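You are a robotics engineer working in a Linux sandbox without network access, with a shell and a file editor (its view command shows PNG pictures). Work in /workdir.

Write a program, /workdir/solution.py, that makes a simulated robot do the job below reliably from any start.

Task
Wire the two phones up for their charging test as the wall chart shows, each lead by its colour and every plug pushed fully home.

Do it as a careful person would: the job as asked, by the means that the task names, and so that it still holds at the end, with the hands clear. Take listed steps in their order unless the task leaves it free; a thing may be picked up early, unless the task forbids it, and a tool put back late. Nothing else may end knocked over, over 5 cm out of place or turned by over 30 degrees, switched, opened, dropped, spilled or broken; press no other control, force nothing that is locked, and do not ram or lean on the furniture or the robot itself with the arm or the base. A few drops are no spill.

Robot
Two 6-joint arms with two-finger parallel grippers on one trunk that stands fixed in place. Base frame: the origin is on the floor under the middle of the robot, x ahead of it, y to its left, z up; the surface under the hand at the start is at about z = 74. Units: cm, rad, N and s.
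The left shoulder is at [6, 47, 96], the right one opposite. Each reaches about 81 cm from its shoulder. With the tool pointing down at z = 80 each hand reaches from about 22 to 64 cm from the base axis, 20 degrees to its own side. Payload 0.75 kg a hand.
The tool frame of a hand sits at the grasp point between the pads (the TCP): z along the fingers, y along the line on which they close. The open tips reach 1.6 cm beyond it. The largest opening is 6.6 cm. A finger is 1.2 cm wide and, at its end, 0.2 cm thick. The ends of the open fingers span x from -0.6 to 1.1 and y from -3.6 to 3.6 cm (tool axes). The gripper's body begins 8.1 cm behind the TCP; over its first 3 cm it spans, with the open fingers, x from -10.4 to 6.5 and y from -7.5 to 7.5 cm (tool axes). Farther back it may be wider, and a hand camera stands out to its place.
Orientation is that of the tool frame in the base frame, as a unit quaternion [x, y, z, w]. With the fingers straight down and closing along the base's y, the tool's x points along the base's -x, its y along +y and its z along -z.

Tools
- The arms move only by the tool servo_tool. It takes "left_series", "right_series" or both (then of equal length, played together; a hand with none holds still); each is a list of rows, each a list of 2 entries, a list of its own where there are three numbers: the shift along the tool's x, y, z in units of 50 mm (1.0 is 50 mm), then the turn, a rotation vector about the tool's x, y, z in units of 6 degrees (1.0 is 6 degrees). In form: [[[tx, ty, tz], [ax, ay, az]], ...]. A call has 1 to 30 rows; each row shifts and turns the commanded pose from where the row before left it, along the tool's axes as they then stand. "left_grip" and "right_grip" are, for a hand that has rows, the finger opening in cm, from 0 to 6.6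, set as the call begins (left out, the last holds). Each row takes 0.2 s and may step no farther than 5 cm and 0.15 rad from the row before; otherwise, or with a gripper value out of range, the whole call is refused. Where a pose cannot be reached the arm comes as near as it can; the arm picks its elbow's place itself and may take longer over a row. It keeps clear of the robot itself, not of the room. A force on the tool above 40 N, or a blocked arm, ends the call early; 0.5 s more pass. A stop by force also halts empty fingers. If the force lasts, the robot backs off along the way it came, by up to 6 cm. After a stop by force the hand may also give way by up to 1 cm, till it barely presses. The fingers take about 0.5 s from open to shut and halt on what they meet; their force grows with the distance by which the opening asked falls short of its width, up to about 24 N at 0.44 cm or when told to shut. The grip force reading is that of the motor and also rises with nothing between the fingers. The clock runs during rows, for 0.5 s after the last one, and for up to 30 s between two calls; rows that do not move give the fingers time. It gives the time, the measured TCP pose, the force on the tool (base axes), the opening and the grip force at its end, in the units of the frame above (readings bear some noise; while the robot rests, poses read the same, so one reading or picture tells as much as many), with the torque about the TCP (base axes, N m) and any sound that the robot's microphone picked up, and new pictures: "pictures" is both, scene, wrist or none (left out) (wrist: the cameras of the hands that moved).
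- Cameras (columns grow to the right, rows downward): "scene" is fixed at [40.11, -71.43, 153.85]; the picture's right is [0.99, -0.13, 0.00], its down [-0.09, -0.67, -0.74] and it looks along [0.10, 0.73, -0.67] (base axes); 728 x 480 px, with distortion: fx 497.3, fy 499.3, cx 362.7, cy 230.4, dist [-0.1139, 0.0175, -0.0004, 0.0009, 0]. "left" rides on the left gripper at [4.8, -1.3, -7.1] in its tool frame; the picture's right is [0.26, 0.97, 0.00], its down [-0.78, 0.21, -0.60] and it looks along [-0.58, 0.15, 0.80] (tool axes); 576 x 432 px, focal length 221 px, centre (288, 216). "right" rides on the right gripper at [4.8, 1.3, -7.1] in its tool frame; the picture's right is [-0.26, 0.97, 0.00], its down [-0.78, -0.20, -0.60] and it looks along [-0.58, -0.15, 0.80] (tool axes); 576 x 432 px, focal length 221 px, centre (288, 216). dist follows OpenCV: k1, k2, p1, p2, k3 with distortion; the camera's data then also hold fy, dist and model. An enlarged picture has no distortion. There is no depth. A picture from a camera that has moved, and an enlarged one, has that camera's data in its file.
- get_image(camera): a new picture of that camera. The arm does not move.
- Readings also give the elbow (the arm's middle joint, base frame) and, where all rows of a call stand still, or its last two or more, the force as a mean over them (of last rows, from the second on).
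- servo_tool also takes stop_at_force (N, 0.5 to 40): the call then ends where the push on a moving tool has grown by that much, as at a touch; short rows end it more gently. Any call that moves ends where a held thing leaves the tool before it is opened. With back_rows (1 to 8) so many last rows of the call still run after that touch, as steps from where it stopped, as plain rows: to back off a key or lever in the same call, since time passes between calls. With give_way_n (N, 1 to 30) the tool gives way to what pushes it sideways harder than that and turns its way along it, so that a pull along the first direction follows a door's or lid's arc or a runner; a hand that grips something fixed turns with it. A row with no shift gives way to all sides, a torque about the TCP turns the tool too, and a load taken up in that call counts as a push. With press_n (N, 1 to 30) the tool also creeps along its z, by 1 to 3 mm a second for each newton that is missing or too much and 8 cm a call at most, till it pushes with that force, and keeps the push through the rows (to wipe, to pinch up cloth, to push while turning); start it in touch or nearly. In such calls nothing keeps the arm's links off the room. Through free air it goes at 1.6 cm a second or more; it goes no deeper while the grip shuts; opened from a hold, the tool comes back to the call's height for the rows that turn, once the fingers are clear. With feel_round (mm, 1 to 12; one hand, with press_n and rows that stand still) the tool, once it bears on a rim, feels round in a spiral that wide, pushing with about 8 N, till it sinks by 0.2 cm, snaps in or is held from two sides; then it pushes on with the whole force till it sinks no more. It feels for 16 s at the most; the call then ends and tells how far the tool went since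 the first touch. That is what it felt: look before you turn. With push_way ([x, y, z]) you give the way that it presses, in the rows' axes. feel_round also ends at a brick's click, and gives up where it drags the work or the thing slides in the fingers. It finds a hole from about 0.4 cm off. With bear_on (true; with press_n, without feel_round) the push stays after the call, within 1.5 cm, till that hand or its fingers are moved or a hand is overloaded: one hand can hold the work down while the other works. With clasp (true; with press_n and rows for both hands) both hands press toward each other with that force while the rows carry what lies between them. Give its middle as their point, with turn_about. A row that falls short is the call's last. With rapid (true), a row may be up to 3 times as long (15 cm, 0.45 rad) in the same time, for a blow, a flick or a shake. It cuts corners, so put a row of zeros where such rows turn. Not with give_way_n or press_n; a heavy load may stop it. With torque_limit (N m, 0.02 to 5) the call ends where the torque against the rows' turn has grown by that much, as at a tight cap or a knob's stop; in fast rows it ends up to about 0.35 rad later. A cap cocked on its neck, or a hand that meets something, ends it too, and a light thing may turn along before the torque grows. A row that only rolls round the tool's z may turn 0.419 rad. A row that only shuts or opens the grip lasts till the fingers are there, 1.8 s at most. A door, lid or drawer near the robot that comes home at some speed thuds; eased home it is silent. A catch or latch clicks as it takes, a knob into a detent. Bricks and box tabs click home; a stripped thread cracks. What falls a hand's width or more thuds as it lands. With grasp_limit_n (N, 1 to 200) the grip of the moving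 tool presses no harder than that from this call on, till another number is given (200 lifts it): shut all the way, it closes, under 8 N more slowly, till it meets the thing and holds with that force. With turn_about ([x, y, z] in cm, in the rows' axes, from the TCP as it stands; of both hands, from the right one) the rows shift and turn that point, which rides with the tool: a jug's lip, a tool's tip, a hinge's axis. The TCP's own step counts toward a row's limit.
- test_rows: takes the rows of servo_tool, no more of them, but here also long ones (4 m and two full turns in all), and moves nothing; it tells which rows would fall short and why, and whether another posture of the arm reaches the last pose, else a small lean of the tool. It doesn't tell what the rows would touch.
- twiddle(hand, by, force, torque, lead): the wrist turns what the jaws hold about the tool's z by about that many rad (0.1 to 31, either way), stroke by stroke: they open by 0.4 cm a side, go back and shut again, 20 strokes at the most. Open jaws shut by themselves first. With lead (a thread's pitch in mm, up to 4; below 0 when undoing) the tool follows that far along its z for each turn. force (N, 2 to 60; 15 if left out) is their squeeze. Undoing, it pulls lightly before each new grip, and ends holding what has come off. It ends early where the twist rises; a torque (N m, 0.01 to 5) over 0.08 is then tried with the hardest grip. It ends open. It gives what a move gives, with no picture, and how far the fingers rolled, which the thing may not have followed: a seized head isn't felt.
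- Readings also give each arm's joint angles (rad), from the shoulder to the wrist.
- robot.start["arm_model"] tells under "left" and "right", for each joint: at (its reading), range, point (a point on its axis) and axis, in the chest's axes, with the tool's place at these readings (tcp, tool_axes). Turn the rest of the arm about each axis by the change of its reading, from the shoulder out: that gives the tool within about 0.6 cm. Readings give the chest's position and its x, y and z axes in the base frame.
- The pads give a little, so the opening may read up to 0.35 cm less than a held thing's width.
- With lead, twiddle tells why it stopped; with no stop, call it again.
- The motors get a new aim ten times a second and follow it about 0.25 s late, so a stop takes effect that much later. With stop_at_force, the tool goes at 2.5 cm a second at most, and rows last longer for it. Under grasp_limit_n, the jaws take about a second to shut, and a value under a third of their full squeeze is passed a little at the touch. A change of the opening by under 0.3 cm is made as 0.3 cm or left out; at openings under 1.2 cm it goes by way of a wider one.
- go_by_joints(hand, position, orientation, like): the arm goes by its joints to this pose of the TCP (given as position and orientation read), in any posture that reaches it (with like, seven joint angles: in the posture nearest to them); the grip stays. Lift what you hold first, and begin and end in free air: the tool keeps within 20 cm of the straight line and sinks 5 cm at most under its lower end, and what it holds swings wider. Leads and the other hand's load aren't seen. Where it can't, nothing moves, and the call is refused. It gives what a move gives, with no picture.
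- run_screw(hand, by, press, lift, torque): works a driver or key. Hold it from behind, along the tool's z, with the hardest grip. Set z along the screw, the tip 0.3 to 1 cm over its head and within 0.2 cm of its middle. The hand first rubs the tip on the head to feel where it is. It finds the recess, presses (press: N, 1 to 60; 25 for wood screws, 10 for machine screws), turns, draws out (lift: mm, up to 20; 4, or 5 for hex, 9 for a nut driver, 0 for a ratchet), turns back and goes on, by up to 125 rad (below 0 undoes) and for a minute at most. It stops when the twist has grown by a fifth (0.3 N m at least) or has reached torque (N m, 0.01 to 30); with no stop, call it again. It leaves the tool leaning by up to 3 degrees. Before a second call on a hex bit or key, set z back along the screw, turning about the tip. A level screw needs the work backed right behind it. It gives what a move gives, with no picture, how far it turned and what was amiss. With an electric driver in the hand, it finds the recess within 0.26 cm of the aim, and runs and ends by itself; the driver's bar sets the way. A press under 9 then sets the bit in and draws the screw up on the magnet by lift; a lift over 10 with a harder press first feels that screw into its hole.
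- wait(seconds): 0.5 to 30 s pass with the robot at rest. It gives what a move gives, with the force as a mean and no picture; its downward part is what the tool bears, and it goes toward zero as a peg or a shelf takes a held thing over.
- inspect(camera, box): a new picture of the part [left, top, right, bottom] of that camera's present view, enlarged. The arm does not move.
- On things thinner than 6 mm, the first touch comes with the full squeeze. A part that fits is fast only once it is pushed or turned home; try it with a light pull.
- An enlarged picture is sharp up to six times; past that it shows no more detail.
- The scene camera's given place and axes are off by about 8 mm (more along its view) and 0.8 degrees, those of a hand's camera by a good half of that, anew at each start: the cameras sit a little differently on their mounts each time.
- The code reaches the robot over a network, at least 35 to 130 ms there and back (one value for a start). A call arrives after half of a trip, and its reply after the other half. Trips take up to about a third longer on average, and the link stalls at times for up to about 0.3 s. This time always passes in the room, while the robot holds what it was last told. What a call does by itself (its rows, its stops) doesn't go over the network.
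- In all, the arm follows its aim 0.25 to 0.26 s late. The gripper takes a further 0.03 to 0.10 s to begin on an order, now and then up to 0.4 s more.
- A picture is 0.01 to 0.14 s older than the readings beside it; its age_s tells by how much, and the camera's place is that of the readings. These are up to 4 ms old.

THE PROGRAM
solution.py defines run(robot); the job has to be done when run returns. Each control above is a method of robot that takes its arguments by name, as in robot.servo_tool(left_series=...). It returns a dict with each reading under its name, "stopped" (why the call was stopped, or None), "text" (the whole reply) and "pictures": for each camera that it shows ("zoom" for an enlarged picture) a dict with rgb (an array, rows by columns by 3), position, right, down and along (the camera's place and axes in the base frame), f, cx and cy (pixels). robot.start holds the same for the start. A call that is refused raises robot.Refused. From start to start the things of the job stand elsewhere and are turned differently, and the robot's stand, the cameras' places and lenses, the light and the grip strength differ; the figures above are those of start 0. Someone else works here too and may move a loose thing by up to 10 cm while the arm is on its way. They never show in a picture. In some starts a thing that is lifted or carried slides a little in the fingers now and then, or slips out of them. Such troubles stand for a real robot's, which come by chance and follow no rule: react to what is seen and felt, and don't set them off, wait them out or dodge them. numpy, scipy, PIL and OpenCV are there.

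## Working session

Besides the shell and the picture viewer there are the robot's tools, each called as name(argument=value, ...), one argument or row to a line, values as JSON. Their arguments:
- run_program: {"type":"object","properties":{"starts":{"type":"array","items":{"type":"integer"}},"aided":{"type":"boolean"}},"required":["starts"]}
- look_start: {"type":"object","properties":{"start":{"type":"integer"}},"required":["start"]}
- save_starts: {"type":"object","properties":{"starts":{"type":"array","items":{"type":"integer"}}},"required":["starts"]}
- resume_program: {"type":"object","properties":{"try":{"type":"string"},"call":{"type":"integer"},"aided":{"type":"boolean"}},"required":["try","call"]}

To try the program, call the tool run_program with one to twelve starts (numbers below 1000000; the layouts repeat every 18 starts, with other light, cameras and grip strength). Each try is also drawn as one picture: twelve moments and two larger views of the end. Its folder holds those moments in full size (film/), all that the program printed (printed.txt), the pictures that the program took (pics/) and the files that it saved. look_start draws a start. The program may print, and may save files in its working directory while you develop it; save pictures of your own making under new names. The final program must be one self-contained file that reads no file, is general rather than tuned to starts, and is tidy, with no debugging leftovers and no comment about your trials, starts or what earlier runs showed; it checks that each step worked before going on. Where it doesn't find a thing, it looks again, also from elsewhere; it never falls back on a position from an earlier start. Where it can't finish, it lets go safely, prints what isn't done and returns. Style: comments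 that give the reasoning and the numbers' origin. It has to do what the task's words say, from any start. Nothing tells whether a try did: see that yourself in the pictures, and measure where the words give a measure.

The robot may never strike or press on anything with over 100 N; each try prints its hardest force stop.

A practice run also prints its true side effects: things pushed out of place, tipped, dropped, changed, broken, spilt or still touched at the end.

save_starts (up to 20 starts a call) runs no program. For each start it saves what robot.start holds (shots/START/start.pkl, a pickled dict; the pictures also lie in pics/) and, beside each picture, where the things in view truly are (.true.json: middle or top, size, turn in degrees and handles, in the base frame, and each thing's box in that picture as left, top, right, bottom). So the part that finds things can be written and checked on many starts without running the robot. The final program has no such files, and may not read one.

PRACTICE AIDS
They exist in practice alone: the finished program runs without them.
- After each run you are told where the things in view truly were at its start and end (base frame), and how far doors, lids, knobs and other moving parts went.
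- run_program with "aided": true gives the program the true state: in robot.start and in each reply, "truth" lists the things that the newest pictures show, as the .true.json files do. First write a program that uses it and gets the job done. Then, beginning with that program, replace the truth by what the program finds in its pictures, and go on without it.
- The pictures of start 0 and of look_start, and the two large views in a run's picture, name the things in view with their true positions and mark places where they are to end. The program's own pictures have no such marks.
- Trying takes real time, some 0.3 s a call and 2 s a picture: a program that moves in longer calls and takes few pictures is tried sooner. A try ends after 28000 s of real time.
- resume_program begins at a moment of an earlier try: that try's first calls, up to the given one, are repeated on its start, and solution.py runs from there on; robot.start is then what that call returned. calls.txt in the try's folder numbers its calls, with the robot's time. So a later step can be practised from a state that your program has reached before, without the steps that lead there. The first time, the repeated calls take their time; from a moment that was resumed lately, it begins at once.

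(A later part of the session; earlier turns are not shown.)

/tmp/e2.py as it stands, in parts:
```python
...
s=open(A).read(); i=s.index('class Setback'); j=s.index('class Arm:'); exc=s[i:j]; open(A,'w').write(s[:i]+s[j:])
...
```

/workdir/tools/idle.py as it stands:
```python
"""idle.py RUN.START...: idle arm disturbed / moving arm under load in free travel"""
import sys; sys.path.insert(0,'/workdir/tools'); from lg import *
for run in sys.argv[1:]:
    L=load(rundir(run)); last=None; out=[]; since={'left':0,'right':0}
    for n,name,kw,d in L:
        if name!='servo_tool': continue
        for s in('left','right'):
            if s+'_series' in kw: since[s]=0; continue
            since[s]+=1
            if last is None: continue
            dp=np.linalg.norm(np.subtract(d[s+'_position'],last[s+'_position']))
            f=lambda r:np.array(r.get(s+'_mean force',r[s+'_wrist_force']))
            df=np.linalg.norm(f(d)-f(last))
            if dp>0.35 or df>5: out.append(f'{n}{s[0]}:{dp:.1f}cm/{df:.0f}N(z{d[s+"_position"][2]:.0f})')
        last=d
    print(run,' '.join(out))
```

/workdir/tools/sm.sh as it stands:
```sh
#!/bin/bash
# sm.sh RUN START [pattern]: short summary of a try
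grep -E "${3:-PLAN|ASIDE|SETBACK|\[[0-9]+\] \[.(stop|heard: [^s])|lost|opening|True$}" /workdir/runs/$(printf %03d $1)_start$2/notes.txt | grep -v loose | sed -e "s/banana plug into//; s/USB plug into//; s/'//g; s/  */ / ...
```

```bash
cd /workdir && cp -r src old/src_033; for s in 0 1 5 7 14 10 15 2; do echo "== $s"; python3 tools/seat.py 033.$s; python3 tools/idle.py 033.$s; bash tools/sm.sh 033 $s 'ASIDE|DRAW|SETBACK|MISS|stop|pop|lost|opening|RESYNC|thud|reach'; cat runs/033_start$s/printed.txt | tail -3; done 2>&1 | cut -c1-220
```

```text
== 0
== 033.0
blue meter (96,0.05,0,-2) (301,-0.05,0,-1) (312,0.05,0,-1) (379,0.05,-1,1)
heard  (86,snap) (162,snap) (268,snap) (317,snap) (368,snap) (416,snap) (479,snap) (518,snap)
black supply (169,-0.02,0,0)
red supply (275,-0.0,0,0)
red meter (316,-0.25,0,0) (330,0.05,0,0)
black meter (379,0.05,-1,0)
white meter (426,-0.05,2,-2) (486,-0.05,3,0)
blue holder (486,-0.1,-2,0)
white holder (525,-0.01,1,-1)
033.0 360r:0.0cm/8N(z85)
14 L ASIDE black supply MINUS [45.45 30.96 74.55] [ 0. 0. -15.4] [44. 28. 74.55] [ 0. 0. -2.8] 76
244 L SETBACK black supply MINUS the plug has slid too far in the fingers
346 L held lost 1.0 11
351 L SETBACK black supply MINUS the plug cannot be made out in the fingers
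374 L ASIDE black meter MINUS [44.51 21.58 74.55] [ 0. 0. -10.2] [45. 18. 74.55] [ 0. 0. -0.8] 64
538 R ASIDE white wide meter OUT A [ 48.89 -22.66 74.48] [ 0. 0. -29.] [ 49. -17. 74.48] [0. 0. 2.] 64
 [604] [stopped in row 5 (right hand): the held thing left the tool; the commanded pose is now the measured one]
606 L SETBACK white wide meter OUT A the arm was held up on its way
== 1
== 033.1
red supply (132,-0.04,0,1)
heard  (125,snap) (176,snap) (226,snap) (278,snap) (347,snap) (412,snap) (466,snap) (507,snap)
red meter (188,-0.07,0,0)
black supply (233,-0.01,-1,0)
black meter (289,-0.09,1,-1)
blue holder (344,-0.23,1,-5) (354,-0.02,1,-2) (373,-0.01,-2,0)
blue meter (422,0.06,0,-1)
white meter (465,-0.17,1,-1) (477,0.03,1,-1)
white holder (514,-0.16,0,-1)
033.1 
 [23] [stopped in row 1 (left hand): the force on the tool passed its limit at 43 N (the readings are from after the ]
26 L opening 1.33
30 L SETBACK black supply MINUS the plug is not in the fingers
88 R RESYNC [-0.39 0.58 2.17]
163 L ASIDE blue wide meter OUT B [39.43 1.69 74.48] [0. 0. 3.8] [45. 4. 74.48] [ 0. 0. -2.2] 64
330 R ASIDE white small holder white phone [ 46.16 -21.33 74.41] [0. 0. 9.9] [ 49. -18. 74.41] [0. 0. 7.3] 64
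378 R held lost 0.61 11
383 L SETBACK blue small holder blue phone the plug cannot be made out in the fingers
413 R RESYNC [-0.03 -1.2 -1.62]
438 R ASIDE white wide meter OUT A [ 43.21 -13.09 74.48] [ 0. 0. 15.7] [47. -9. 74.48] [ 0. 0. -1.4] 64
 [450] [heard: pop]
453 R RESYNC [-0.25 1.34 1.67]
458 R ASIDE white wide meter OUT A [46.09 -8.89 74.48] [0. 0. 3.7] [35. 0. 74.48] [ 0. 0. -1.4] 64
494 L held lost 0.36 29
498 L SETBACK white wide meter OUT A the plug cannot be made out in the fingers
522 R RESYNC [-0.2 -1.49 -1.39]
549 L SETBACK white wide meter OUT A the plug is not where it was
594 L RESYNC [ 0.28 -1.01 1.89]
597 R RESYNC [ 0.52 -0.21 2.07]
669 L SETBACK black supply MINUS the plug is not where it was
696 R ASIDE blue small holder blue phone [ 41.48 -15.98 74.41] [ 0. 0. -50.7] [ 40. -19. 74.41] [0. 0. 7.7] 64
769 L SETBACK black supply MINUS the plug cannot be reached
780 L SETBACK black supply MINUS the plug cannot be reached
791 L SETBACK black supply MINUS the plug cannot be reached
== 5
== 033.5
blue meter (100,-0.05,2,-2) (174,-0.05,1,0) (323,-0.15,0,1) (333,-0.05,0,1) (448,-0.05,2,1)
heard  (86,snap) (162,snap) (223,snap) (269,snap) (367,snap) (424,snap) (466,snap)
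white meter (174,0.05,0,0) (323,-0.05,0,1)
red meter (233,0.05,0,1) (323,-0.05,0,0) (333,0.05,0,0)
red supply (268,-0.16,-1,1) (276,0.06,0,1)
black meter (317,-0.15,0,0) (319,0.05,0,0)
black supply (375,0.01,0,0)
blue holder (432,-0.0,0,-1)
white holder (473,-0.1,0,-1)
033.5 322r:0.0cm/6N(z86)
120 L SETBACK black meter MINUS the plug is not where it was
185 R ASIDE white wide meter OUT A [ 41.84 -12.92 74.48] [ 0. 0. -19.1] [34. 8. 74.48] [0. 0. 0.8] 64
347 R ASIDE white small holder white phone [ 37.96 -16.68 74.41] [ 0. 0. -59.5] [ 34. -18. 74.41] [0. 0. 0.3] 64
513 L held lost 0.92 11
 [515] [heard: pop]
520 L SETBACK black supply MINUS the plug cannot be made out in the fingers
== 7
== 033.7
black supply (138,-0.07,0,1)
heard  (131,snap) (215,snap) (269,snap) (327,snap) (404,snap) (471,snap) (555,snap) (572,pop) (608,snap) (693,snap)
red supply (223,-0.01,-1,1)
red meter (281,-0.1,0,-1) (326,-0.0,0,0)
black meter (339,-0.07,0,0)
blue holder (403,-0.21,2,-6) (412,-0.01,0,-1) (434,-0.01,-2,0) (682,-0.51,0,-7) (684,-0.41,0,-7) (686,-0.31,0,-7) (690,-0.21,1,-7) (700,-0.01,-2,0)
white meter (482,-0.01,0,-1) (518,-0.01,1,1) (521,-0.11,3,-6) (529,-0.1,-5,0) (532,-0.11,2,0) (538,-0.11,0,-1) (540,-0.11,2,-1) (550,-0.12,4,-1) (565,-0.12,3,-3) (594,-0.11,1,-1)
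blue meter (554,-0.25,0,-1) (565,0.04,1,-1)
white holder (615,0.01,0,0)
033.7 
grep: /workdir/runs/027_start7/notes.txt: No such file or directory
== 14
== 033.14
blue meter (100,0.01,0,0) (153,0.11,0,0) (166,0.01,0,0)
heard  (89,snap) (167,snap) (232,snap) (317,snap) (398,snap) (447,snap) (508,snap) (547,snap)
white meter (178,-0.07,1,0)
black supply (239,0.05,0,0)
red meter (327,-0.06,0,0)
red supply (397,-0.15,-1,1) (405,0.05,0,0)
black meter (458,-0.05,0,0)
blue holder (516,-0.1,-1,-1) (538,-0.0,-1,0)
white holder (554,-0.1,1,-1)
033.14 91r:0.0cm/7N(z85)
117 R ASIDE white wide meter OUT A [ 48.06 -11.18 74.48] [ 0. 0. -4.9] [41. 5. 74.48] [0. 0. 4.2] 64
268 L ASIDE black meter MINUS [40.67 15.46 74.55] [ 0. 0. -62.5] [41. 30. 74.55] [0. 0. 5.2] 64
333 L ASIDE black meter MINUS [41.81 24.42 74.55] [ 0. 0. -66.2] [42. 31. 74.55] [0. 0. 5.6] 64
454 L held lost 0.46 26
 [455] [heard: pop]
459 L SETBACK white wide meter OUT A the plug cannot be made out in the fingers
== 10
== 033.10
blue meter (88,-0.25,0,-3) (99,0.05,0,-2) (205,0.05,0,0) (486,-0.05,1,1)
heard  (89,snap) (194,snap) (252,snap) (326,snap) (369,snap) (438,snap) (489,snap) (560,snap)
red meter (205,0.05,1,1) (486,-0.05,0,0)
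white meter (262,0.05,0,0) (486,-0.05,0,1)
blue holder (333,-0.04,0,-1) (377,-0.04,0,1)
white holder (377,-0.05,0,0)
red supply (445,0.02,-1,1)
black meter (488,-0.25,0,-1) (500,-0.05,0,0)
black supply (568,0.05,0,0)
033.10 
grep: /workdir/runs/027_start10/notes.txt: No such file or directory
== 15
== 033.15
blue meter (98,-0.05,0,-2) (327,-0.05,-1,0) (459,0.05,-1,1) (538,0.05,1,1)
heard  (88,snap) (145,snap) (279,snap) (330,snap) (379,snap) (449,snap) (517,snap) (555,snap)
black supply (144,-0.21,0,1) (152,-0.01,0,1)
red supply (278,-0.2,0,0) (286,-0.0,0,0)
red meter (329,-0.25,1,-1) (341,-0.05,1,0) (444,0.05,0,0)
black meter (390,0.05,1,0)
white meter (459,0.05,1,2)
blue holder (525,-0.01,-1,-1) (563,-0.02,-2,1)
white holder (563,-0.1,0,-2)
033.15 
grep: /workdir/runs/027_start15/notes.txt: No such file or directory
== 2
== 033.2
blue meter (89,-0.25,0,-2) (100,0.05,0,-1) (375,0.05,0,1)
heard  (90,snap) (144,snap) (204,snap) (328,snap) (386,snap) (460,snap) (517,snap) (564,snap)
white meter (154,0.05,0,0)
black supply (211,-0.01,0,0)
red supply (335,-0.04,0,0)
black meter (385,-0.25,-1,-1) (397,0.05,-1,0)
blue holder (467,-0.13,-2,-2) (551,-0.13,-2,0)
red meter (516,-0.15,0,-1) (530,0.05,0,0)
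white holder (571,-0.05,0,-2)
033.2 
grep: /workdir/runs/027_start2/notes.txt: No such file or directory
```

```bash
cd /workdir && cat tools/sm.sh
```

```text
#!/bin/bash
# sm.sh RUN START [pattern]: short summary of a try
grep -E "${3:-PLAN|ASIDE|SETBACK|\[[0-9]+\] \[.(stop|heard: [^s])|lost|opening|True$}" /workdir/runs/$(printf %03d $1)_start$2/notes.txt | grep -v loose | sed -e "s/banana plug into//; s/USB plug into//; s/'//g; s/  */ /g" | cut -c1-130
```

```bash
cd /workdir && for s in 0 1 5 7 14 10 15 2; do echo "== $s"; bash tools/sm.sh 33 $s 'ASIDE|DRAW|SETBACK|MISS|stop|pop|lost|opening|RESYNC|thud|reach'; done 2>&1 | cut -c1-220
```

```text
== 0
110 L ASIDE black supply MINUS [43.8 31.1 74.55] [ 0. 0. -15.6] [40. 29. 74.55] [ 0. 0. -2.2] 56 False
182 L ASIDE black meter MINUS [41.97 23.21 74.55] [ 0. 0. -7.9] [41. 28. 74.55] [0. 0. 0.3] 64 False
211 L ASIDE black meter MINUS [43.65 24.81 74.55] [ 0. 0. -16.7] [41. 29. 74.55] [0. 0. 0.3] 64 False
428 R ASIDE white small holder white phone [ 42.33 -25.49 74.41] [ 0. 0. -60.9] [ 41. -28. 74.41] [0. 0. 0.9] 64 False
== 1
66 L ASIDE blue wide meter OUT B [38.6 1.8 74.48] [0. 0. 1.7] [44. -4. 74.48] [ 0. 0. -3.6] 64 False
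 [77] [stopped in row 1 (left hand): the force on the tool passed its limit at 40 N (the readings are from after the ]
181 R RESYNC [ 0.64 -0.51 1.96]
293 R ASIDE white small holder white phone [ 45.75 -20.57 74.41] [0. 0. 8.3] [ 45. -17. 74.41] [0. 0. 5.7] 64 False
357 R ASIDE white wide meter OUT A [ 44.64 -12.66 74.48] [0. 0. 8.2] [40. 2. 74.48] [ 0. 0. -3.8] 64 False
== 5
105 R ASIDE white wide meter OUT A [ 42.58 -13.37 74.48] [ 0. 0. -19.3] [35. 8. 74.48] [0. 0. 0.8] 64 False
377 R ASIDE white small holder white phone [ 39.4 -18.02 74.41] [ 0. 0. -60.] [ 35. -19. 74.41] [0. 0. 0.1] 64 False
== 7
67 R ASIDE blue wide meter OUT B [39.56 -8.08 74.48] [ 0. 0. -17.] [ 43. -14. 74.48] [0. 0. 2.3] 64 False
172 L MISS the plug does not go in
189 L MISS the plug does not go in
343 R ASIDE white small holder white phone [ 42.29 -32.41 74.41] [ 0. 0. -12.6] [ 40. -40. 74.41] [ 0. 0. -2.3] 64 False
415 R ASIDE blue wide meter OUT B [ 42.34 -12.78 74.48] [ 0. 0. 45.2] [ 38. -12. 74.48] [0. 0. 2.2] 64 False
486 R ASIDE white small holder white phone [ 40.17 -38.38 74.41] [ 0. 0. -72.6] [ 39. -40. 74.41] [ 0. 0. -2.4] 82 True
566 R DRAW white small holder white phone [ 41.43 -36.46 74.41] [ 0. 0. -66.9] [-4.8 0. 1.36] [ 0. 146. 0.]
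 [572] [heard: pop]
== 14
105 R ASIDE white wide meter OUT A [ 47.88 -10.71 74.48] [ 0. 0. -5.] [40. 7. 74.48] [0. 0. 4.5] 64 False
 [118] [stopped in row 1 (right hand): the force on the tool passed its limit at 40 N (the readings are from after the]
252 L ASIDE black meter MINUS [40.03 15.27 74.55] [ 0. 0. -64.4] [39. 28. 74.55] [0. 0. 4.5] 64 False
339 L ASIDE black meter MINUS [39.33 24.97 74.55] [ 0. 0. -61.3] [42. 30. 74.55] [0. 0. 4.5] 64 False
460 R ASIDE white small holder white phone [ 46.67 -18.83 74.41] [ 0. 0. -58.7] [ 44. -24. 74.41] [0. 0. 0.3] 64 False
== 10
133 L SETBACK white wide meter OUT A the plug has slid too far in the fingers
275 R ASIDE white small holder white phone [ 46.79 -36.62 74.41] [ 0. 0. -44.5] [ 46. -42. 74.41] [ 0. 0. -8.8] 56 False
380 L ASIDE black meter MINUS [44.43 6.44 74.55] [ 0. 0. 33.3] [43. 9. 74.55] [ 0. 0. -0.4] 64 False
517 L SETBACK black supply MINUS the plug cannot be made out in the fingers
== 15
165 L ASIDE black meter MINUS [48.31 2.52 74.55] [ 0. 0. -33.1] [43. 8. 74.55] [0. 0. 0.2] 64 False
197 L ASIDE black meter MINUS [43.57 4.82 74.55] [ 0. 0. -53.9] [39. 5. 74.55] [0. 0. 0.2] 64 False
221 R ASIDE red supply PLUS [43.13 -2.36 74.55] [ 0. 0. 28.6] [35. 2. 74.55] [ 0. 0. -2.1] 64 False
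393 R ASIDE white wide meter OUT A [ 34.47 -33.49 74.48] [ 0. 0. 33.9] [ 39. -30. 74.48] [0. 0. 0.2] 82 True
461 R ASIDE white small holder white phone [ 38.5 -40.46 74.41] [ 0. 0. -69.1] [ 41. -31. 74.41] [ 0. 0. -2.] 64 False
== 2
227 L ASIDE black meter MINUS [48.37 1.7 74.55] [ 0. 0. -4.5] [45. 8. 74.55] [ 0. 0. -0.7] 64 False
266 L ASIDE black meter MINUS [47.13 5.15 74.55] [ 0. 0. -11.2] [45. 9. 74.55] [ 0. 0. -0.7] 64 False
408 R ASIDE white small holder white phone [ 41.71 -38.41 74.41] [ 0. 0. -54.3] [ 40. -41. 74.41] [ 0. 0. -9.2] 64 False
```

```bash
cd /workdir && sed -n '/^66 L ASIDE/,/^84 /p' runs/033_start1/notes.txt | cut -c1-260 | head -40; echo; sed -n '/^105 R ASIDE/,/^124 /p' runs/033_start14/notes.txt | cut -c1-260 | head -40; cat tools/tx.py | head -20
```

```text
66 L ASIDE blue wide USB plug into meter OUT B [38.6   1.8  74.48] [0.  0.  1.7] [44.   -4.   74.48] [ 0.   0.  -3.6] 64 False
68 L plug [38.7   1.84 74.7 ] [-0.7 -0.8  1.2] off [0.09 0.04 0.22] 0.96 92
70 L plug [38.68  1.83 74.73] [-0.6 -0.9  1.2] off [-0.02 -0.01  0.03] 0.91 86
70 L take [ 0.45 -0.2   2.75] [ 0.45 -0.19  2.75] [-0.3 -0.1  0.2] [ 0.44 -0.74  1.52]
72 L plug [38.73  1.81 74.71] [-0.3 -1.1  1.5] off [ 0.05 -0.01 -0.02] 0.98 88
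72 L take [-0.28  0.56  0.06] [-0.27  0.55  0.04] [ 0.3  0.5 -0.1] [-6.88 12.08 11.52]
74 L plug [38.76  2.51 74.7 ] [-0.4 -0.8  3. ] off [ 0.03  0.69 -0.01] 0.96 85
74 L take [-0.15 -0.69  0.06] [-0.15 -0.75  0.07] [ 0.4 -0.3 -1.7] [-4.72  9.14  7.31]
76 L plug [38.88  3.06 74.7 ] [-0.5 -0.9  5.3] off [0.12 0.56 0.  ] 0.93 84
76 L take [-0.16 -0.49  0.06] [-0.16 -0.56  0.07] [ 0.1 -0.1 -2.1] [-6.13 10.45 10.45]
   [77] ['stopped in row 1 (left hand): the force on the tool passed its limit at 40 N (the readings are from after the ']
87 L loose black banana [36.31 29.22 74.29] [ 1.   0.8 23.6] [0.86] 87 False False
88 L loose black banana [39.48 21.94 73.99] [ 8.   3.9 24. ] [0.83] 86 False False
89 L loose blue wide USB [43.89 -4.36 74.54] [-0.2  1.7 -9.3] [0.37, 1.0] 100 False False
90 L loose blue small USB [38.87 -6.38 74.24] [ 0.5 -0.7  5.5] [0.98, 0.27] 91 False False
91 L loose red banana [44.84  0.76 74.68] [-1.5 -0.3 16.6] [1.0] 103 False False
92 L loose red banana [42.57  8.43 74.56] [-0.2 -0.  16.5] [1.0] 104 False False
93 L loose white wide USB [ 44.52 -12.46  74.87] [-0.3 -0.1  8. ] [0.66, 1.0] 102 True False
94 L loose white wide USB [ 33.35 -13.14  74.19] [   0.    -0.2 -180. ] [0.3, 0.32] 33 False False
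94 L OPTIONS [('red', 'meter', 6), ('red', 'supply', 0), ('black', 'supply', 6), ('black', 'meter', 0)]
94 L PLAN red banana plug into supply PLUS 0.95 left 52 0 0.95
96 L plug [42.66  8.45 74.62] [ 0.3 -0.4 16.5] off [0.09 0.02 0.07] 0.97 88
98 L plug [42.56  8.47 74.7 ] [-0.5  0.3 16.5] off [-0.1   0.02  0.08] 0.99 88
98 L take [0.17 0.31 2.45] [0.16 0.32 2.47] [ 1.  -0.5  0.4] [-1.52  3.49  1.77]
100 L plug [42.57  8.46 74.67] [-0.4  0.2 16.5] off [ 0.01 -0.01 -0.04] 0.99 80
100 L take [0.01 0.02 0.1 ] [0.01 0.02 0.1 ] [-0.  0. -0.] [-4.26  7.03  5.7 ]
106 L tip [-5.8  -0.28  6.54] [0.3 1.1 0.5] (0.99, 92)
110 L tip [-2.6   0.31 -0.29] [-0.5  0.5  0.5] (1.0, 36)
112 L tip [-0.95  0.07  0.08] [ 0.   0.2 -0.2] (1.0, 46)
114 L tip [-0.48  0.28  0.2 ] [-0.4 -0.1 -0.2] (1.0, 42)
116 L tip [ 0.51 -0.02 -0.02] [-0.4  0.1 -0.7] (1.0, 51)
116 L SWEEP 0 [-0.79 -0.61] [ 0.51 -0.02 -0.02] [-2.03  0.62  0.05]
118 L tip [ 0.9  -0.06 -0.03] [-0.5  0.1 -0.8] (1.0, 52)
118 L push 7 [ 0.9  -0.06 -0.03] [-1.18 -2.93 -1.3 ] slid -0.0
120 L tip [ 1.16 -0.06 -0.03] [-0.5  0.  -1.1] (1.0, 55)
120 L push 10 [ 1.16 -0.06 -0.03] [-4.47 -2.7  -2.24] slid -0.02
122 L tip [ 1.26 -0.05 -0.06] [-0.6 -0.2 -1. ] (1.0, 55)
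122 L push 11.5 [ 1.26 -0.05 -0.06] [-9.2  -1.28 -0.4 ] slid 0.02
124 L tip [ 1.34 -0.03 -0.02] [-0.8 -0.2 -0.9] (1.0, 54)
124 L push 13 [ 1.34 -0.03 -0.02] [-10.27  -1.14   0.29] slid 0.0

105 R ASIDE white wide USB plug into meter OUT A [ 47.88 -10.71  74.48] [ 0.  0. -5.] [40.    7.   74.48] [0.  0.  4.5] 64 False
107 R plug [ 47.66 -10.73  74.73] [ 0.3 -0.8 -4.6] off [-0.21 -0.02  0.25] 0.96 93
109 R plug [ 47.63 -10.74  74.78] [ 0.6 -1.4 -4.5] off [-0.03 -0.01  0.05] 0.93 89
109 R take [0.44 0.28 2.76] [0.45 0.26 2.75] [ 0.7  0.3 -0.5] [ 0.69 -0.05  1.6 ]
111 R plug [ 47.63 -10.71  74.75] [ 0.  -1.  -4.6] off [ 0.    0.03 -0.03] 0.99 89
111 R take [-0.34 -0.31  0.03] [-0.33 -0.3   0.02] [-0.4  0.2  0.2] [-6.64 -7.88  7.7 ]
113 R plug [ 47.75 -11.57  74.9 ] [-0.1 -5.8 -5.5] off [ 0.11 -0.86  0.15] 0.75 68
113 R take [-0.17  0.75  0.01] [-0.14  0.78 -0.14] [-0.1  4.6  0.7] [-9.54 -9.71 12.23]
115 R plug [ 47.69 -12.14  74.72] [ 0.3 -1.2 -7.6] off [-0.06 -0.57 -0.18] 0.99 86
115 R take [-0.03  0.55  0.02] [-0.07  0.62  0.16] [-0.1 -4.6  2.1] [-6.97 -6.97  7.98]
117 R plug [ 47.68 -13.03  74.75] [  0.2  -1.3 -10.5] off [-0.02 -0.89  0.03] 0.99 88
117 R take [-0.13  0.77  0.  ] [-0.13  0.86 -0.  ] [-0.   0.1  2.8] [-8.04 -8.27 11.  ]
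   [118] ['stopped in row 1 (right hand): the force on the tool passed its limit at 40 N (the readings are from after the']
128 R loose black banana [40.25 17.27 73.94] [ -1.4  -1.2 -15. ] [0.97] 95 False False
129 R loose black banana [42.42 24.68 74.27] [  0.1   0.4 -13.4] [0.95] 96 False False
130 R loose blue small USB [47.68 -4.64 74.36] [  1.    0.  -22.8] [1.0, 0.4] 100 False False
131 R loose white small USB [ 47.01 -18.84  74.47] [  1.   -0.3 -31.5] [1.0, 0.36] 98 False False
132 R loose white wide USB [40.18  7.77 74.8 ] [-1.5  1.2 36.9] [0.59, 1.0] 96 False False
132 R OPTIONS [('blue', 'holder', 1), ('white', 'meter', 0), ('white', 'holder', 3)]
132 R PLAN white wide USB plug into meter OUT A 0.62 left 52 0 0.76
135 L plug [40.16  8.01 74.9 ] [-0.9  1.2 36.9] off [-0.01  0.25  0.42] 0.98 89
137 L plug [40.14  8.04 74.82] [-0.9  1.2 36.8] off [-0.03  0.03 -0.08] 0.97 85
137 L take [0.56 0.3  2.09] [0.56 0.31 2.1 ] [ 0.8 -0.4  0.5] [-2.69  5.83  1.65]
139 L plug [40.14  8.04 74.79] [-0.5  1.2 36.7] off [ 0.01 -0.   -0.03] 0.99 82
139 L take [ 0.07  0.04 -0.01] [ 0.07  0.04 -0.01] [-0.1  0.2  0.1] [-2.88  6.38  2.31]
143 L held change [ 0.19  0.03 -0.03] [-0.1 -1.1  0.2] 0.93 53 1.61
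145 L tip [-5.85  0.19  5.56] [ 1.2  0.5 -0.1] (1.0, 89)
148 R hold touch [0.15 0.01 0.33] [-5.76 -4.95  5.44] 3.9
151 R hold [0.16 0.02 0.33] [ 4.3   3.8  20.49]
154 L tip [-2.49  0.08 -0.15] [-0.7 -0.4 -0.1] (1.0, 76)
156 L tip [-0.87  0.23  0.13] [-0.1  0.   0.2] (1.0, 65)
158 L tip [-0.5   0.25  0.17] [ 0.2 -0.1  0.1] (1.0, 64)
160 L tip [ 0.12 -0.03  0.06] [ 0.4 -1.4 -0.2] (1.0, 63)
160 L SWEEP 0 [-0.92 -0.4 ] [ 0.12 -0.03  0.06] [-6.09  3.09  3.05]
162 L tip [0.3  0.03 0.07] [ 0.2 -1.6  0.3] (1.0, 63)
162 L push 7 [0.3  0.03 0.07] [-3.89 -4.05  0.4 ] slid -0.01
164 L tip [0.44 0.03 0.09] [ 0.2 -1.7 -0.2] (1.0, 63)
164 L push 10 [0.44 0.03 0.09] [-6.87 -2.77  0.62] slid -0.02
166 L tip [0.5  0.01 0.07] [-0.2 -1.7  0.6] (1.0, 60)
166 L push 11.5 [0.5  0.01 0.07] [-10.44  -1.11   1.17] slid -0.0
import sys; sys.path.insert(0,'/workdir/tools'); from lg import load, rundir
import glob; L=load(rundir(sys.argv[1])); want=[int(a) for a in sys.argv[2:]]
for r in (L.values() if isinstance(L,dict) else L):
    n,name,kw,d=r if len(r)==4 else (None,)*4
    t=[l for l in d.get('text','').split('\n') if l and not l.startswith(('left_','right_','chest','clock','left joints','right joints')) and 'times; it has' not in l]
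    if n in want: print(n,name,{k:(v if 'series' not in k else len(v)) for k,v in kw.items()},t)
    elif not want and any('heard' in l for l in t): print(n,[l for l in t if 'heard' in l])
```

```bash
cd /workdir && sed -n '/^343 R ASIDE/,$p' runs/033_start7/notes.txt | grep -v -E ' tip | push |held change' | cut -c1-200 | sed -e "s/banana plug into//; s/USB plug into//; s/'//g; s/  */ /g" | head -120
```

```text
343 R ASIDE white small holder white phone [ 42.29 -32.41 74.41] [ 0. 0. -12.6] [ 40. -40. 74.41] [ 0. 0. -2.3] 64 False
345 R plug [ 42.23 -32.19 74.53] [ 0.4 -0.2 -12.5] off [-0.06 0.22 0.12] 1.0 96
347 R plug [ 42.25 -32.15 74.51] [ 0.2 -0.7 -12.4] off [ 0.02 0.04 -0.01] 0.98 91
347 R take [0.31 0.35 2.62] [0.32 0.33 2.61] [ 1.1 0.3 -0.5] [0.8 0.47 1.82]
349 R plug [ 42.3 -32.15 74.49] [ 0.3 -0.6 -12.4] off [ 0.05 0. -0.03] 0.89 79
349 R take [-0.59 -0.45 0.1 ] [-0.59 -0.45 0.11] [-0.8 -0.3 -0.2] [-13.75 -6.41 20.3 ]
351 R plug [ 42.31 -32.2 74.48] [ 0.1 -1.1 -11.7] off [ 0.01 -0.05 -0.01] 0.98 87
351 R take [0.11 0.09 0.13] [0.12 0.08 0.1 ] [ 0.1 1.1 -0.5] [-7.44 -2.7 10.09]
362 R loose blue wide USB [ 41.25 -13.75 74.32] [ -1. 1.2 -45.4] [0.38, 1.0] 92 False False
363 R loose blue small USB [ 37.33 -16.36 74.46] [ -0.2 -0.9 -25.2] [0.97, 0.32] 91 False False
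364 R loose white wide USB [ 44.2 -24.37 74.71] [ 1.3 -0.9 6.7] [0.41, 0.98] 102 False False
365 R loose white small USB [ 40.32 -40.43 74.53] [ 0.7 0.4 -16.2] [1.0, 0.34] 99 False False
365 R OPTIONS [(blue, meter, 6), (blue, holder, 0), (white, meter, 2), (white, holder, 6)]
365 R PLAN blue small holder blue phone 0.57 right 76 0 0.57
367 R plug [ 37.29 -16.2 74.54] [ 0.8 -0.3 -24.8] off [-0.04 0.17 0.14] 0.96 95
369 R plug [ 37.25 -16.17 74.56] [ 0.8 -1. -24.7] off [-0.04 0.03 0.02] 0.98 94
369 R take [0.27 0.38 2.77] [0.27 0.36 2.75] [ 0.6 0.5 -0.3] [0.59 0.68 1.14]
371 R plug [ 37.28 -16.19 74.53] [ -0.2 -1.6 -24.8] off [ 0.03 -0.03 -0.02] 0.97 92
371 R take [-0.02 -0.54 0.16] [-0.01 -0.55 0.14] [-0.1 0.7 -0.2] [-8.73 -9.96 18.09]
373 R plug [ 36.93 -16.79 74.55] [ 0.4 -0.5 -30. ] off [-0.35 -0.59 0.02] 0.97 90
373 R take [0.03 0.58 0.11] [0.01 0.73 0.14] [-0.3 -1.2 5.3] [-5.8 -7.05 9.61]
375 R plug [ 36.69 -17.32 74.57] [ 0.2 -0.4 -32.7] off [-0.25 -0.53 0.02] 0.97 91
375 R take [-0.26 0.57 0.09] [-0.26 0.65 0.09] [0.4 0.1 2.9] [-4.45 -5.38 8.62]
377 R plug [ 36.56 -17.56 74.59] [ 0.4 -0.1 -34.6] off [-0.13 -0.25 0.02] 0.93 87
377 R take [-0.02 0.13 0.04] [-0.03 0.18 0.05] [-0.1 -0.1 1.8] [-4.87 -6.17 8.25]
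393 R SWEEP 0 [ 0.12 -0.99] [ 0.29 0.02 -0.04] [-5.96 -1.19 1.6 ]
 [404] [heard: snap]
413 R loose blue wide USB [ 42.34 -12.78 74.6 ] [-1. -1.4 45.2] [1.0, 0.39] 103 False False
414 R loose white small USB [ 40.28 -40.46 74.51] [ 0.6 0.5 -16.4] [1.0, 0.35] 99 False False
415 R loose white wide USB [ 44.14 -24.36 74.71] [ 1.2 -0.8 7.2] [0.37, 0.97] 101 False False
415 R OPTIONS [(blue, meter, 3), (white, meter, 1), (white, holder, 6)]
415 R ASIDE blue wide meter OUT B [ 42.34 -12.78 74.48] [ 0. 0. 45.2] [ 38. -12. 74.48] [0. 0. 2.2] 64 False
417 R plug [ 42.24 -12.56 74.66] [-0. 0.2 45.6] off [-0.1 0.23 0.18] 1.0 95
419 R plug [ 42.25 -12.5 74.67] [ 0.1 -0.3 45.6] off [0.01 0.06 0.01] 0.93 87
419 R take [ 0.4 -0.02 2.52] [ 0.4 -0.05 2.52] [ 0.4 -0. -0.6] [0.11 0.62 1.69]
421 R plug [ 42.29 -12.45 74.61] [ 0.5 -0.7 45.7] off [ 0.04 0.05 -0.07] 0.96 85
421 R take [-0.53 -0.1 0.18] [-0.52 -0.09 0.14] [-0.3 1.2 0.2] [-7.83 -8.87 13.37]
423 R plug [ 42.31 -12.45 74.62] [ 0.5 -0.8 45.7] off [0.02 0.01 0.01] 0.98 87
423 R take [-0.13 0.01 0.17] [-0.13 0.01 0.15] [-0.1 0.4 0. ] [-8.6 -9.15 12.06]
435 R loose blue wide USB [ 38.02 -10.85 74.8 ] [ 0.4 -2.8 56.5] [0.99, 0.4] 100 False False
436 R loose white small USB [ 40.32 -40.45 74.52] [ 0.8 0.4 -16.4] [1.0, 0.31] 99 False False
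437 R loose white wide USB [ 44.17 -24.36 74.74] [ 1.2 -0.9 7.4] [0.38, 0.97] 101 False False
437 R OPTIONS [(blue, meter, 3), (white, meter, 0), (white, holder, 6)]
437 R PLAN white wide meter OUT A 0.58 right 52 0 0.65
439 R plug [ 44.03 -24.1 74.65] [ 0.3 -0.8 7.6] off [-0.14 0.26 0.17] 0.99 90
441 R plug [ 44.09 -24.08 74.62] [ 0.4 -0.7 7.7] off [ 0.06 0.02 -0.03] 1.0 88
441 R take [-0.14 0.11 2.3 ] [-0.14 0.1 2.3 ] [ 0.2 0.1 -0.2] [-1.79 -1.93 2.23]
443 R plug [ 44.15 -24.06 74.6 ] [ 0.2 -0.7 7.7] off [ 0.06 0.02 -0.02] 1.0 83
443 R take [0.04 0.08 0.16] [0.04 0.07 0.17] [ 0.4 -0.1 -0.1] [-6.46 -3.73 8.38]
452 L hold touch [ 0.21 -0.27 0.21] [-1.03 0.39 3.79] 3.03
455 L hold [ 0.26 -0.23 0.24] [-3.25 3.24 21.16]
464 R SWEEP 0 [ 0.88 -0.48] [0.1 0.06 0.13] [-7.83 -4.02 4.25]
 [471] [heard: snap]
483 R loose blue wide USB [ 34.59 -34.79 74.82] [ -0. -0.2 -13.9] [0.34, 0.29] 22 False False
484 R loose blue small USB [ 40.19 -36.08 74.7 ] [ -0.8 0.1 164.6] [0.3, 0.31] 27 True False
485 R loose blue small USB [ 38.16 -35.25 74.65] [ -0. 0. -10.4] [0.27, 0.29] 29 False False
486 R loose white small USB [ 40.17 -38.38 74.8 ] [ 0.7 0.3 -72.6] [0.97, 0.39] 92 True False
486 R OPTIONS [(white, holder, 2)]
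486 R ASIDE white small holder white phone [ 40.17 -38.38 74.41] [ 0. 0. -72.6] [ 39. -40. 74.41] [ 0. 0. -2.4] 82 True
488 R plug [ 40.03 -38.3 74.53] [ 2.1 1.3 -72.4] off [-0.14 0.09 0.13] 1.0 100
490 R plug [ 40.03 -38.29 74.49] [ 1.3 1.2 -72.5] off [-0.01 0. -0.04] 1.0 96
490 R take [-0.46 0.5 2.57] [-0.46 0.49 2.53] [ 1.1 1.4 -0.1] [ 1.27 -0.01 1.48]
492 R plug [ 40.01 -38.26 74.52] [ 0.2 0.7 -72.3] off [-0.02 0.03 0.03] 0.99 95
492 R take [ 0.04 0.01 -0.18] [ 0.04 -0. -0.21] [ 0.8 1.1 -0.4] [1.15 0.08 1.82]
494 R plug [ 40.03 -38.28 74.5 ] [ 0.1 0.8 -72.3] off [ 0.02 -0.02 -0.02] 0.99 95
494 R take [ 0.17 -0.15 0.11] [ 0.17 -0.14 0.11] [-0. -0.1 0.3] [1.17 0.11 1.76]
496 R plug [ 40.04 -38.28 74.52] [ -0.1 0.5 -72.2] off [0.01 0. 0.02] 0.98 94
496 R take [-0.07 0. 0.03] [-0.07 -0. 0.01] [ 0.1 0.4 -0.3] [ 1.24 -0.02 1.63]
506 R loose blue wide USB [ 38.42 -10.55 74.68] [-0.1 -1.8 62. ] [0.8, 0.4] 81 True False
507 R loose white small USB [ 39.66 -40.92 74.83] [ 2.2 0.5 -60.5] [0.99, 0.4] 90 False False
507 R OPTIONS [(blue, meter, 0), (white, holder, 0)]
507 R PLAN blue wide meter OUT B 0.59 right 46 0 0.79
509 R plug [ 38.27 -10.26 74.59] [ 0.2 -0.2 62.7] off [-0.15 0.29 0.11] 0.74 67
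511 R plug [ 38.29 -10.25 74.64] [ 0.3 -0. 62.6] off [0.01 0.01 0.05] 0.75 64
511 R take [-0.13 0.06 2.18] [-0.13 0.05 2.17] [-0.1 0.2 -0.5] [-1.64 -2.59 2.55]
513 R plug [ 38.31 -10.17 74.63] [ 0.6 -0.4 62.6] off [ 0.02 0.08 -0.01] 0.86 70
513 R take [ 0.04 -0.12 0.18] [ 0.05 -0.1 0.17] [-0.2 0.3 0.3] [-4.24 -6.3 8.02]
524 L hold touch [ 0.14 -0.22 0.27] [ 1.31 -0.87 1.64] 4.72
527 L hold [ 0.2 -0.2 0.24] [-2.75 1.85 20.35]
544 R SWEEP 0 [ 0.83 -0.55] [0.18 0.06 0.12] [-12.84 -5. 8.14]
 [555] [heard: snap]
566 R loose white small USB [ 41.43 -36.46 75.39] [ 3.3 -1.2 -66.9] [0.65, 0.33] 61 True False
566 R OPTIONS [(white, holder, 0)]
566 R PLAN white small holder white phone 0.0 None 0 0 0.95
566 R DRAW white small holder white phone [ 41.43 -36.46 74.41] [ 0. 0. -66.9] [-4.8 0. 1.36] [ 0. 146. 0.]
568 R plug [ 41.33 -36.2 74.85] [ 2.2 1.2 -66.2] off [-0.09 0.27 0.44] 0.6 53
569 R take [-0.32 0.49 2.34] [-0.32 0.47 2.26] [ 0.9 0.9 -0.1] [0.99 0.22 1.92]
570 R take [ 0.29 -0.43 -0.17] [ 0.28 -0.43 -0.13] [-0.9 -0.5 -0.1] [-1.88 -2.64 2.84]
 [572] [heard: pop]
578 R loose white small USB [ 34.74 -36.48 74.91] [ 4.4 -2. -73.1] [0.99, 0.36] 90 False False
578 R OPTIONS [(white, holder, 0)]
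578 R PLAN white small holder white phone 0.95 right 58 0 0.95
580 R plug [ 34.62 -36.18 74.85] [ 4.8 -0.8 -72.9] off [-0.12 0.29 0.44] 0.88 81
582 R plug [ 34.62 -36.36 74.61] [ 5.9 -3.4 -72.5] off [ 0. -0.18 -0.23] 0.84 75
582 R take [-0.6 0.9 2.71] [-0.58 0.89 2.65] [-1.7 2.3 -0.7] [0.81 0.61 1.73]
584 R plug [ 34.6 -36.42 74.58] [ 7.7 -6.1 -72.2] off [-0.02 -0.06 -0.04] 0.96 82
584 R take [ 0.27 -0.42 0.23] [ 0.27 -0.4 0.23] [-3.5 -0.1 -0.1] [-5.84 -2.58 16.67]
601 R SWEEP 0 [ 0.59 -0.81] [ 0.29 0.01 -0.02] [-7.35 -1.8 4.39]
 [608] [heard: snap]
616 R SEATED blue small holder blue phone [ 0.14 -0.06 0. ] [ 0.6 2.4 -15.8] 0.07 4 (0.88, 46)
620 R SEATED blue small holder blue phone [-0.09 0.04 -0. ] [ 0.3 -0.5 -16.8] 0.05 3 (0.88, 46)
624 R SEATED white small holder white phone [-0.03 -0. 0.03] [0.2 0.3 0.1] 0.98 57 (0.9, 52)
628 R SEATED blue wide meter OUT B [0.01 0. 0.03] [-0.6 -2. -0.3] 0.77 68 (0.99, 76)
632 R SEATED white wide meter OUT A [-0.1 0.04 0.07] [ 1.7 -2.1 0.2] 0.98 87 (0.97, 113)
637 L SEATED red meter PLUS [-0.02 0. 0. ] [-1.8 -0.3 -0.5] 0.89 48 (1.0, 123)
641 L SEATED black meter MINUS [-0.04 -0.01 0.01] [-1.9 0.1 -0.3] 0.85 46 (0.97, 109)
645 L SEATED red supply PLUS [ 0.05 0. -0.01] [ 1. -0.1 0. ] 0.9 52 (1.0, 98)
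649 L SEATED black supply MINUS [ 0.07 0.02 -0.01] [ 1.7 -0.8 0.5] 0.79 45 (0.99, 94)
654 R loose blue small USB [ 43.37 -32.68 74.64] [ 1.5 -0. -72.7] [0.99, 0.33] 97 False False
654 R OPTIONS [(blue, holder, 0)]
654 R PLAN blue small holder blue phone 0.57 right 76 0 0.57
656 R plug [ 43.28 -32.48 74.55] [ 1.5 0.5 -72.6] off [-0.09 0.19 0.14] 0.98 95
658 R plug [ 43.26 -32.46 74.52] [ 1. 0.6 -72.6] off [-0.02 0.02 -0.03] 1.0 96
658 R take [-0.28 0.49 2.57] [-0.27 0.49 2.54] [1.2 1.1 0.2] [ 0.9 -0.2 1.59]
660 R plug [ 43.29 -32.49 74.49] [ 0.3 0.5 -72.6] off [ 0.03 -0.03 -0.03] 0.94 89
660 R take [ 0.18 -0.61 0.05] [ 0.19 -0.61 0.04] [-0.7 0.1 -0.3] [-9.54 -5.14 14.58]
662 R plug [ 43.07 -32.63 74.5 ] [ -0.2 0.2 -71.7] off [-0.23 -0.14 0.01] 0.96 90
662 R take [-0.21 0.16 0.08] [-0.21 0.14 0.06] [ 0.2 0.6 -0.6] [-7.66 -4.04 10.21]
682 R SWEEP 0 [ 0.14 -0.99] [ 0.28 -0.03 0.07] [-5.11 -1. 2.06]
 [693] [heard: snap]
```

```bash
cd /workdir && cat tools/lg.py tools/dv.py | head -70; cat tools/tw.py
```

```text
import pickle, glob, numpy as np, json
from PIL import Image
def rundir(a):
    a=str(a).split('.'); return glob.glob(f'/workdir/runs/{int(a[0]):03d}_start'+(a[1] if len(a)>1 else '*'))[0]
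def load(d):
    out=[]
    with open(d+'/log.pkl','rb') as f:
        while True:
            try: out.append(pickle.load(f))
            except (EOFError,pickle.UnpicklingError): break
    return out
def pic(d,n,cam=None):
    f=glob.glob(f'{d}/pics/{n:03d}_{cam or "*"}.png')[0]
    c=json.load(open(f[:-4]+'.json'))
    c={k:(np.array(v) if isinstance(v,list) else v) for k,v in c.items()}
    c['rgb']=np.array(Image.open(f).convert('RGB'))
    return c
import cv2
def getpic(L,n,cam=None):
    P=L[n][3]['pictures']; c=dict(P[cam] if cam else list(P.values())[0])
    c['rgb']=cv2.imdecode(c['rgb'],1); return c
if __name__=='__main__':
    import sys; from mont import mont
    L=load(rundir(sys.argv[1])); ims=[];lab=[]
    for a in sys.argv[4:]:
        lo,hi=(map(int,a.split('-')) if '-' in a else (int(a),int(a)))
        for n in range(lo,min(hi+1,len(L))):
            for c in L[n][3]['pictures']: ims.append(getpic(L,n,c)['rgb']); lab.append(f'{n} {c}')
    mont(ims,'view/a.png',int(sys.argv[2]),float(sys.argv[3]),lab)
import sys,glob; sys.path.insert(0,'/workdir/tools'); from mont import mont; from lg import rundir
d=rundir(sys.argv[1]); fs=[]
for a in sys.argv[4:]:
    lo,hi=(map(int,a.split('-')) if '-' in a else (int(a),int(a)))
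    fs+=[f for f in sorted(glob.glob(d+'/dbg/*.jpg')) if lo<=int(f[-8:-4])<=hi]
mont(fs,'/workdir/view/a.png',int(sys.argv[2]),float(sys.argv[3]),[f[-8:-4] for f in fs])
"""tw.py RUN.START key thr [from to]: print the truth of things whose name holds key, whenever it changes"""
import sys,glob; sys.path.insert(0,'/workdir/tools'); from lg import load, rundir
import numpy as np
L=load(rundir(sys.argv[1])); key=sys.argv[2]; last={}; thr=float(sys.argv[3]) if len(sys.argv)>3 else .15
lo,hi=(int(sys.argv[4]),int(sys.argv[5])) if len(sys.argv)>5 else (0,1e9)
out=[]
for n,name,kw,d in L:
    for t in d.get('truth') or []:
        if key in t['name'] and 'lead' not in t['name']:
            v=np.r_[t['centre'],(t.get('yaw') or 0)/10,(t.get('tilt') or 0)/10]
            olds=last.setdefault(t['name'],[])
            ds=[np.abs(v-o).max() for o in olds]
            if ds and min(ds)<=thr: continue
            if len(olds)<(2 if 'banana' in t['name'] else 1): olds.append(v); k=len(olds)-1
            else:
                others=[np.r_[u['centre']] for u in d['truth'] if u['name']==t['name'] and u is not t]
                k=int(np.argmin([np.linalg.norm((v-o)[:3])+(min(np.linalg.norm(others[0]-p[:3]) for p in olds if p is not o) if others and len(olds)>1 else 0) for o in olds])); olds[k]=v
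            if lo<=n<=hi: print(n,t['name'][:10],k,*t['centre'],'h',round(((t.get('yaw') or 0)+90+180)%360-180),'t',t.get('tilt'))
```

```bash
cd /workdir && python3 tools/lg.py 33.7 3 0.75 482 505 565 566 568 577; ls runs/033_start7/film | head -20
```

```text
00_0s.png
01_40s.png
02_89s.png
03_128s.png
04_178s.png
05_281s.png
06_386s.png
07_594s.png
08_696s.png
09_816s.png
10_1007s.png
11_1083s.png
```

View /workdir/view/a.png

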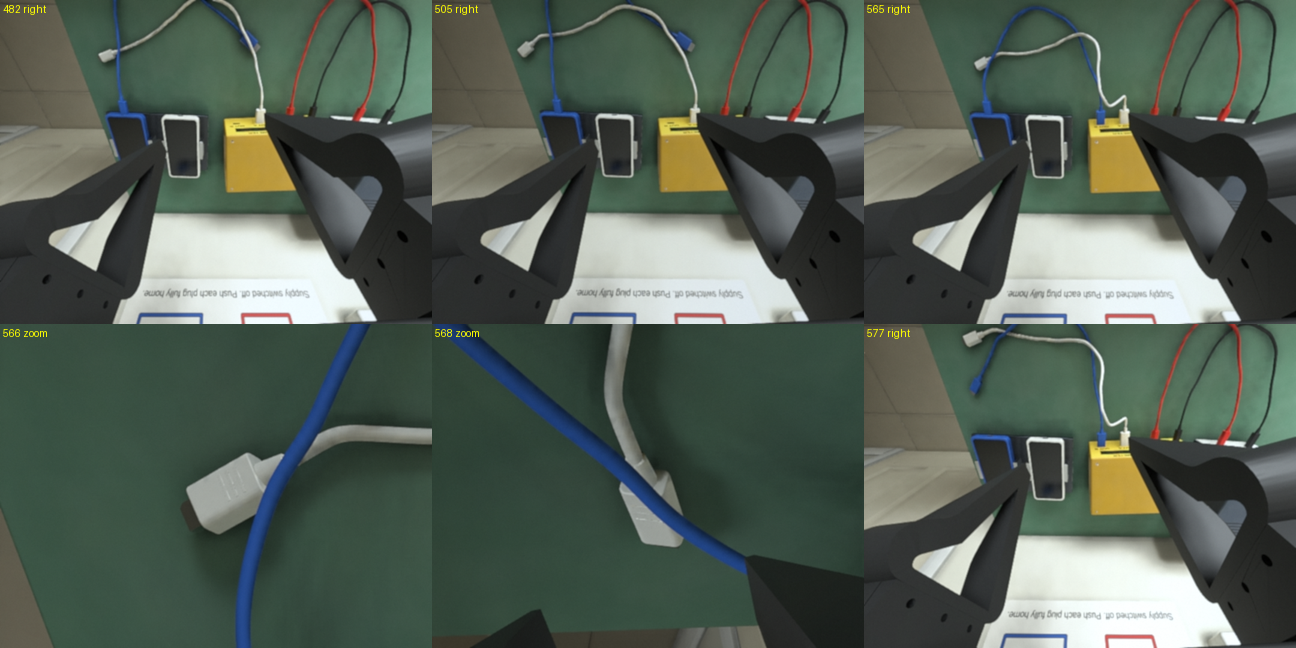

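```bash
cd /workdir && cat > /tmp/tk.py <<'EOF'
import re,glob,sys,numpy as np
seqs=[]
for f in sum([sorted(glob.glob(f'runs/{r}_start*/notes.txt')) for r in sys.argv[1:]],[]):
    cur=None
    for l in open(f):
        m=re.match(r'(\d+) ([LR]) take (.*)',l)
        if m:
            v=np.array([float(x) for x in re.findall(r'-?\d+\.?\d*',m.group(3))])
            if v[2]>1.5: cur=[]; seqs.append((f,m.group(1),m.group(2),cur))
            if cur is not None: cur.append(v)
n=np.array([len(s[3]) for s in seqs]); print(len(seqs),np.bincount(n))
A=np.array([np.r_[s[3][0],s[3][1]] for s in seqs if len(s[3])>1])
dz=A[:,23]-A[:,11]
for lo,hi in ((-9,1),(1,3),(3,5),(5,7),(7,10),(10,14),(14,30)):
    k=(dz>lo)&(dz<=hi); 
    if k.any(): print(lo,hi,k.sum(),'first above %.2f'%A[k,2].mean(),'above %.2f+-%.2f'%(A[k,14].mean(),A[k,14].std()),'ahead %.2f+-%.2f'%(A[k,12].mean(),A[k,12].std()),'|aside| %.2f'%np.abs(A[k,13]).mean(),'load',A[k,23].mean().round(1))
last=np.array([s[3][-1] for s in seqs]); print('last z load',np.histogram(last[:,11],[-9,3,5,7,8,9,10,11,13,16,40])[0])
EOF
python3 /tmp/tk.py 032 033
```

```text
193 [  0   8 137  33  10   5]
-9 1 20 first above 2.32 above -0.02+-0.13 ahead -0.01+-0.17 |aside| 0.10 load 2.2
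1 3 34 first above 2.39 above 0.08+-0.07 ahead -0.01+-0.11 |aside| 0.14 load 4.3
3 5 38 first above 2.38 above 0.13+-0.05 ahead 0.01+-0.14 |aside| 0.11 load 6.2
5 7 29 first above 2.40 above 0.11+-0.07 ahead 0.00+-0.16 |aside| 0.15 load 8.0
7 10 28 first above 2.57 above 0.10+-0.09 ahead -0.07+-0.29 |aside| 0.20 load 10.1
10 14 23 first above 2.69 above 0.13+-0.10 ahead -0.23+-0.26 |aside| 0.24 load 13.3
14 30 13 first above 2.42 above 0.26+-0.12 ahead 0.04+-0.40 |aside| 0.23 load 20.8
last z load [20 29 42 20 26 11  7 20  8 10]
```

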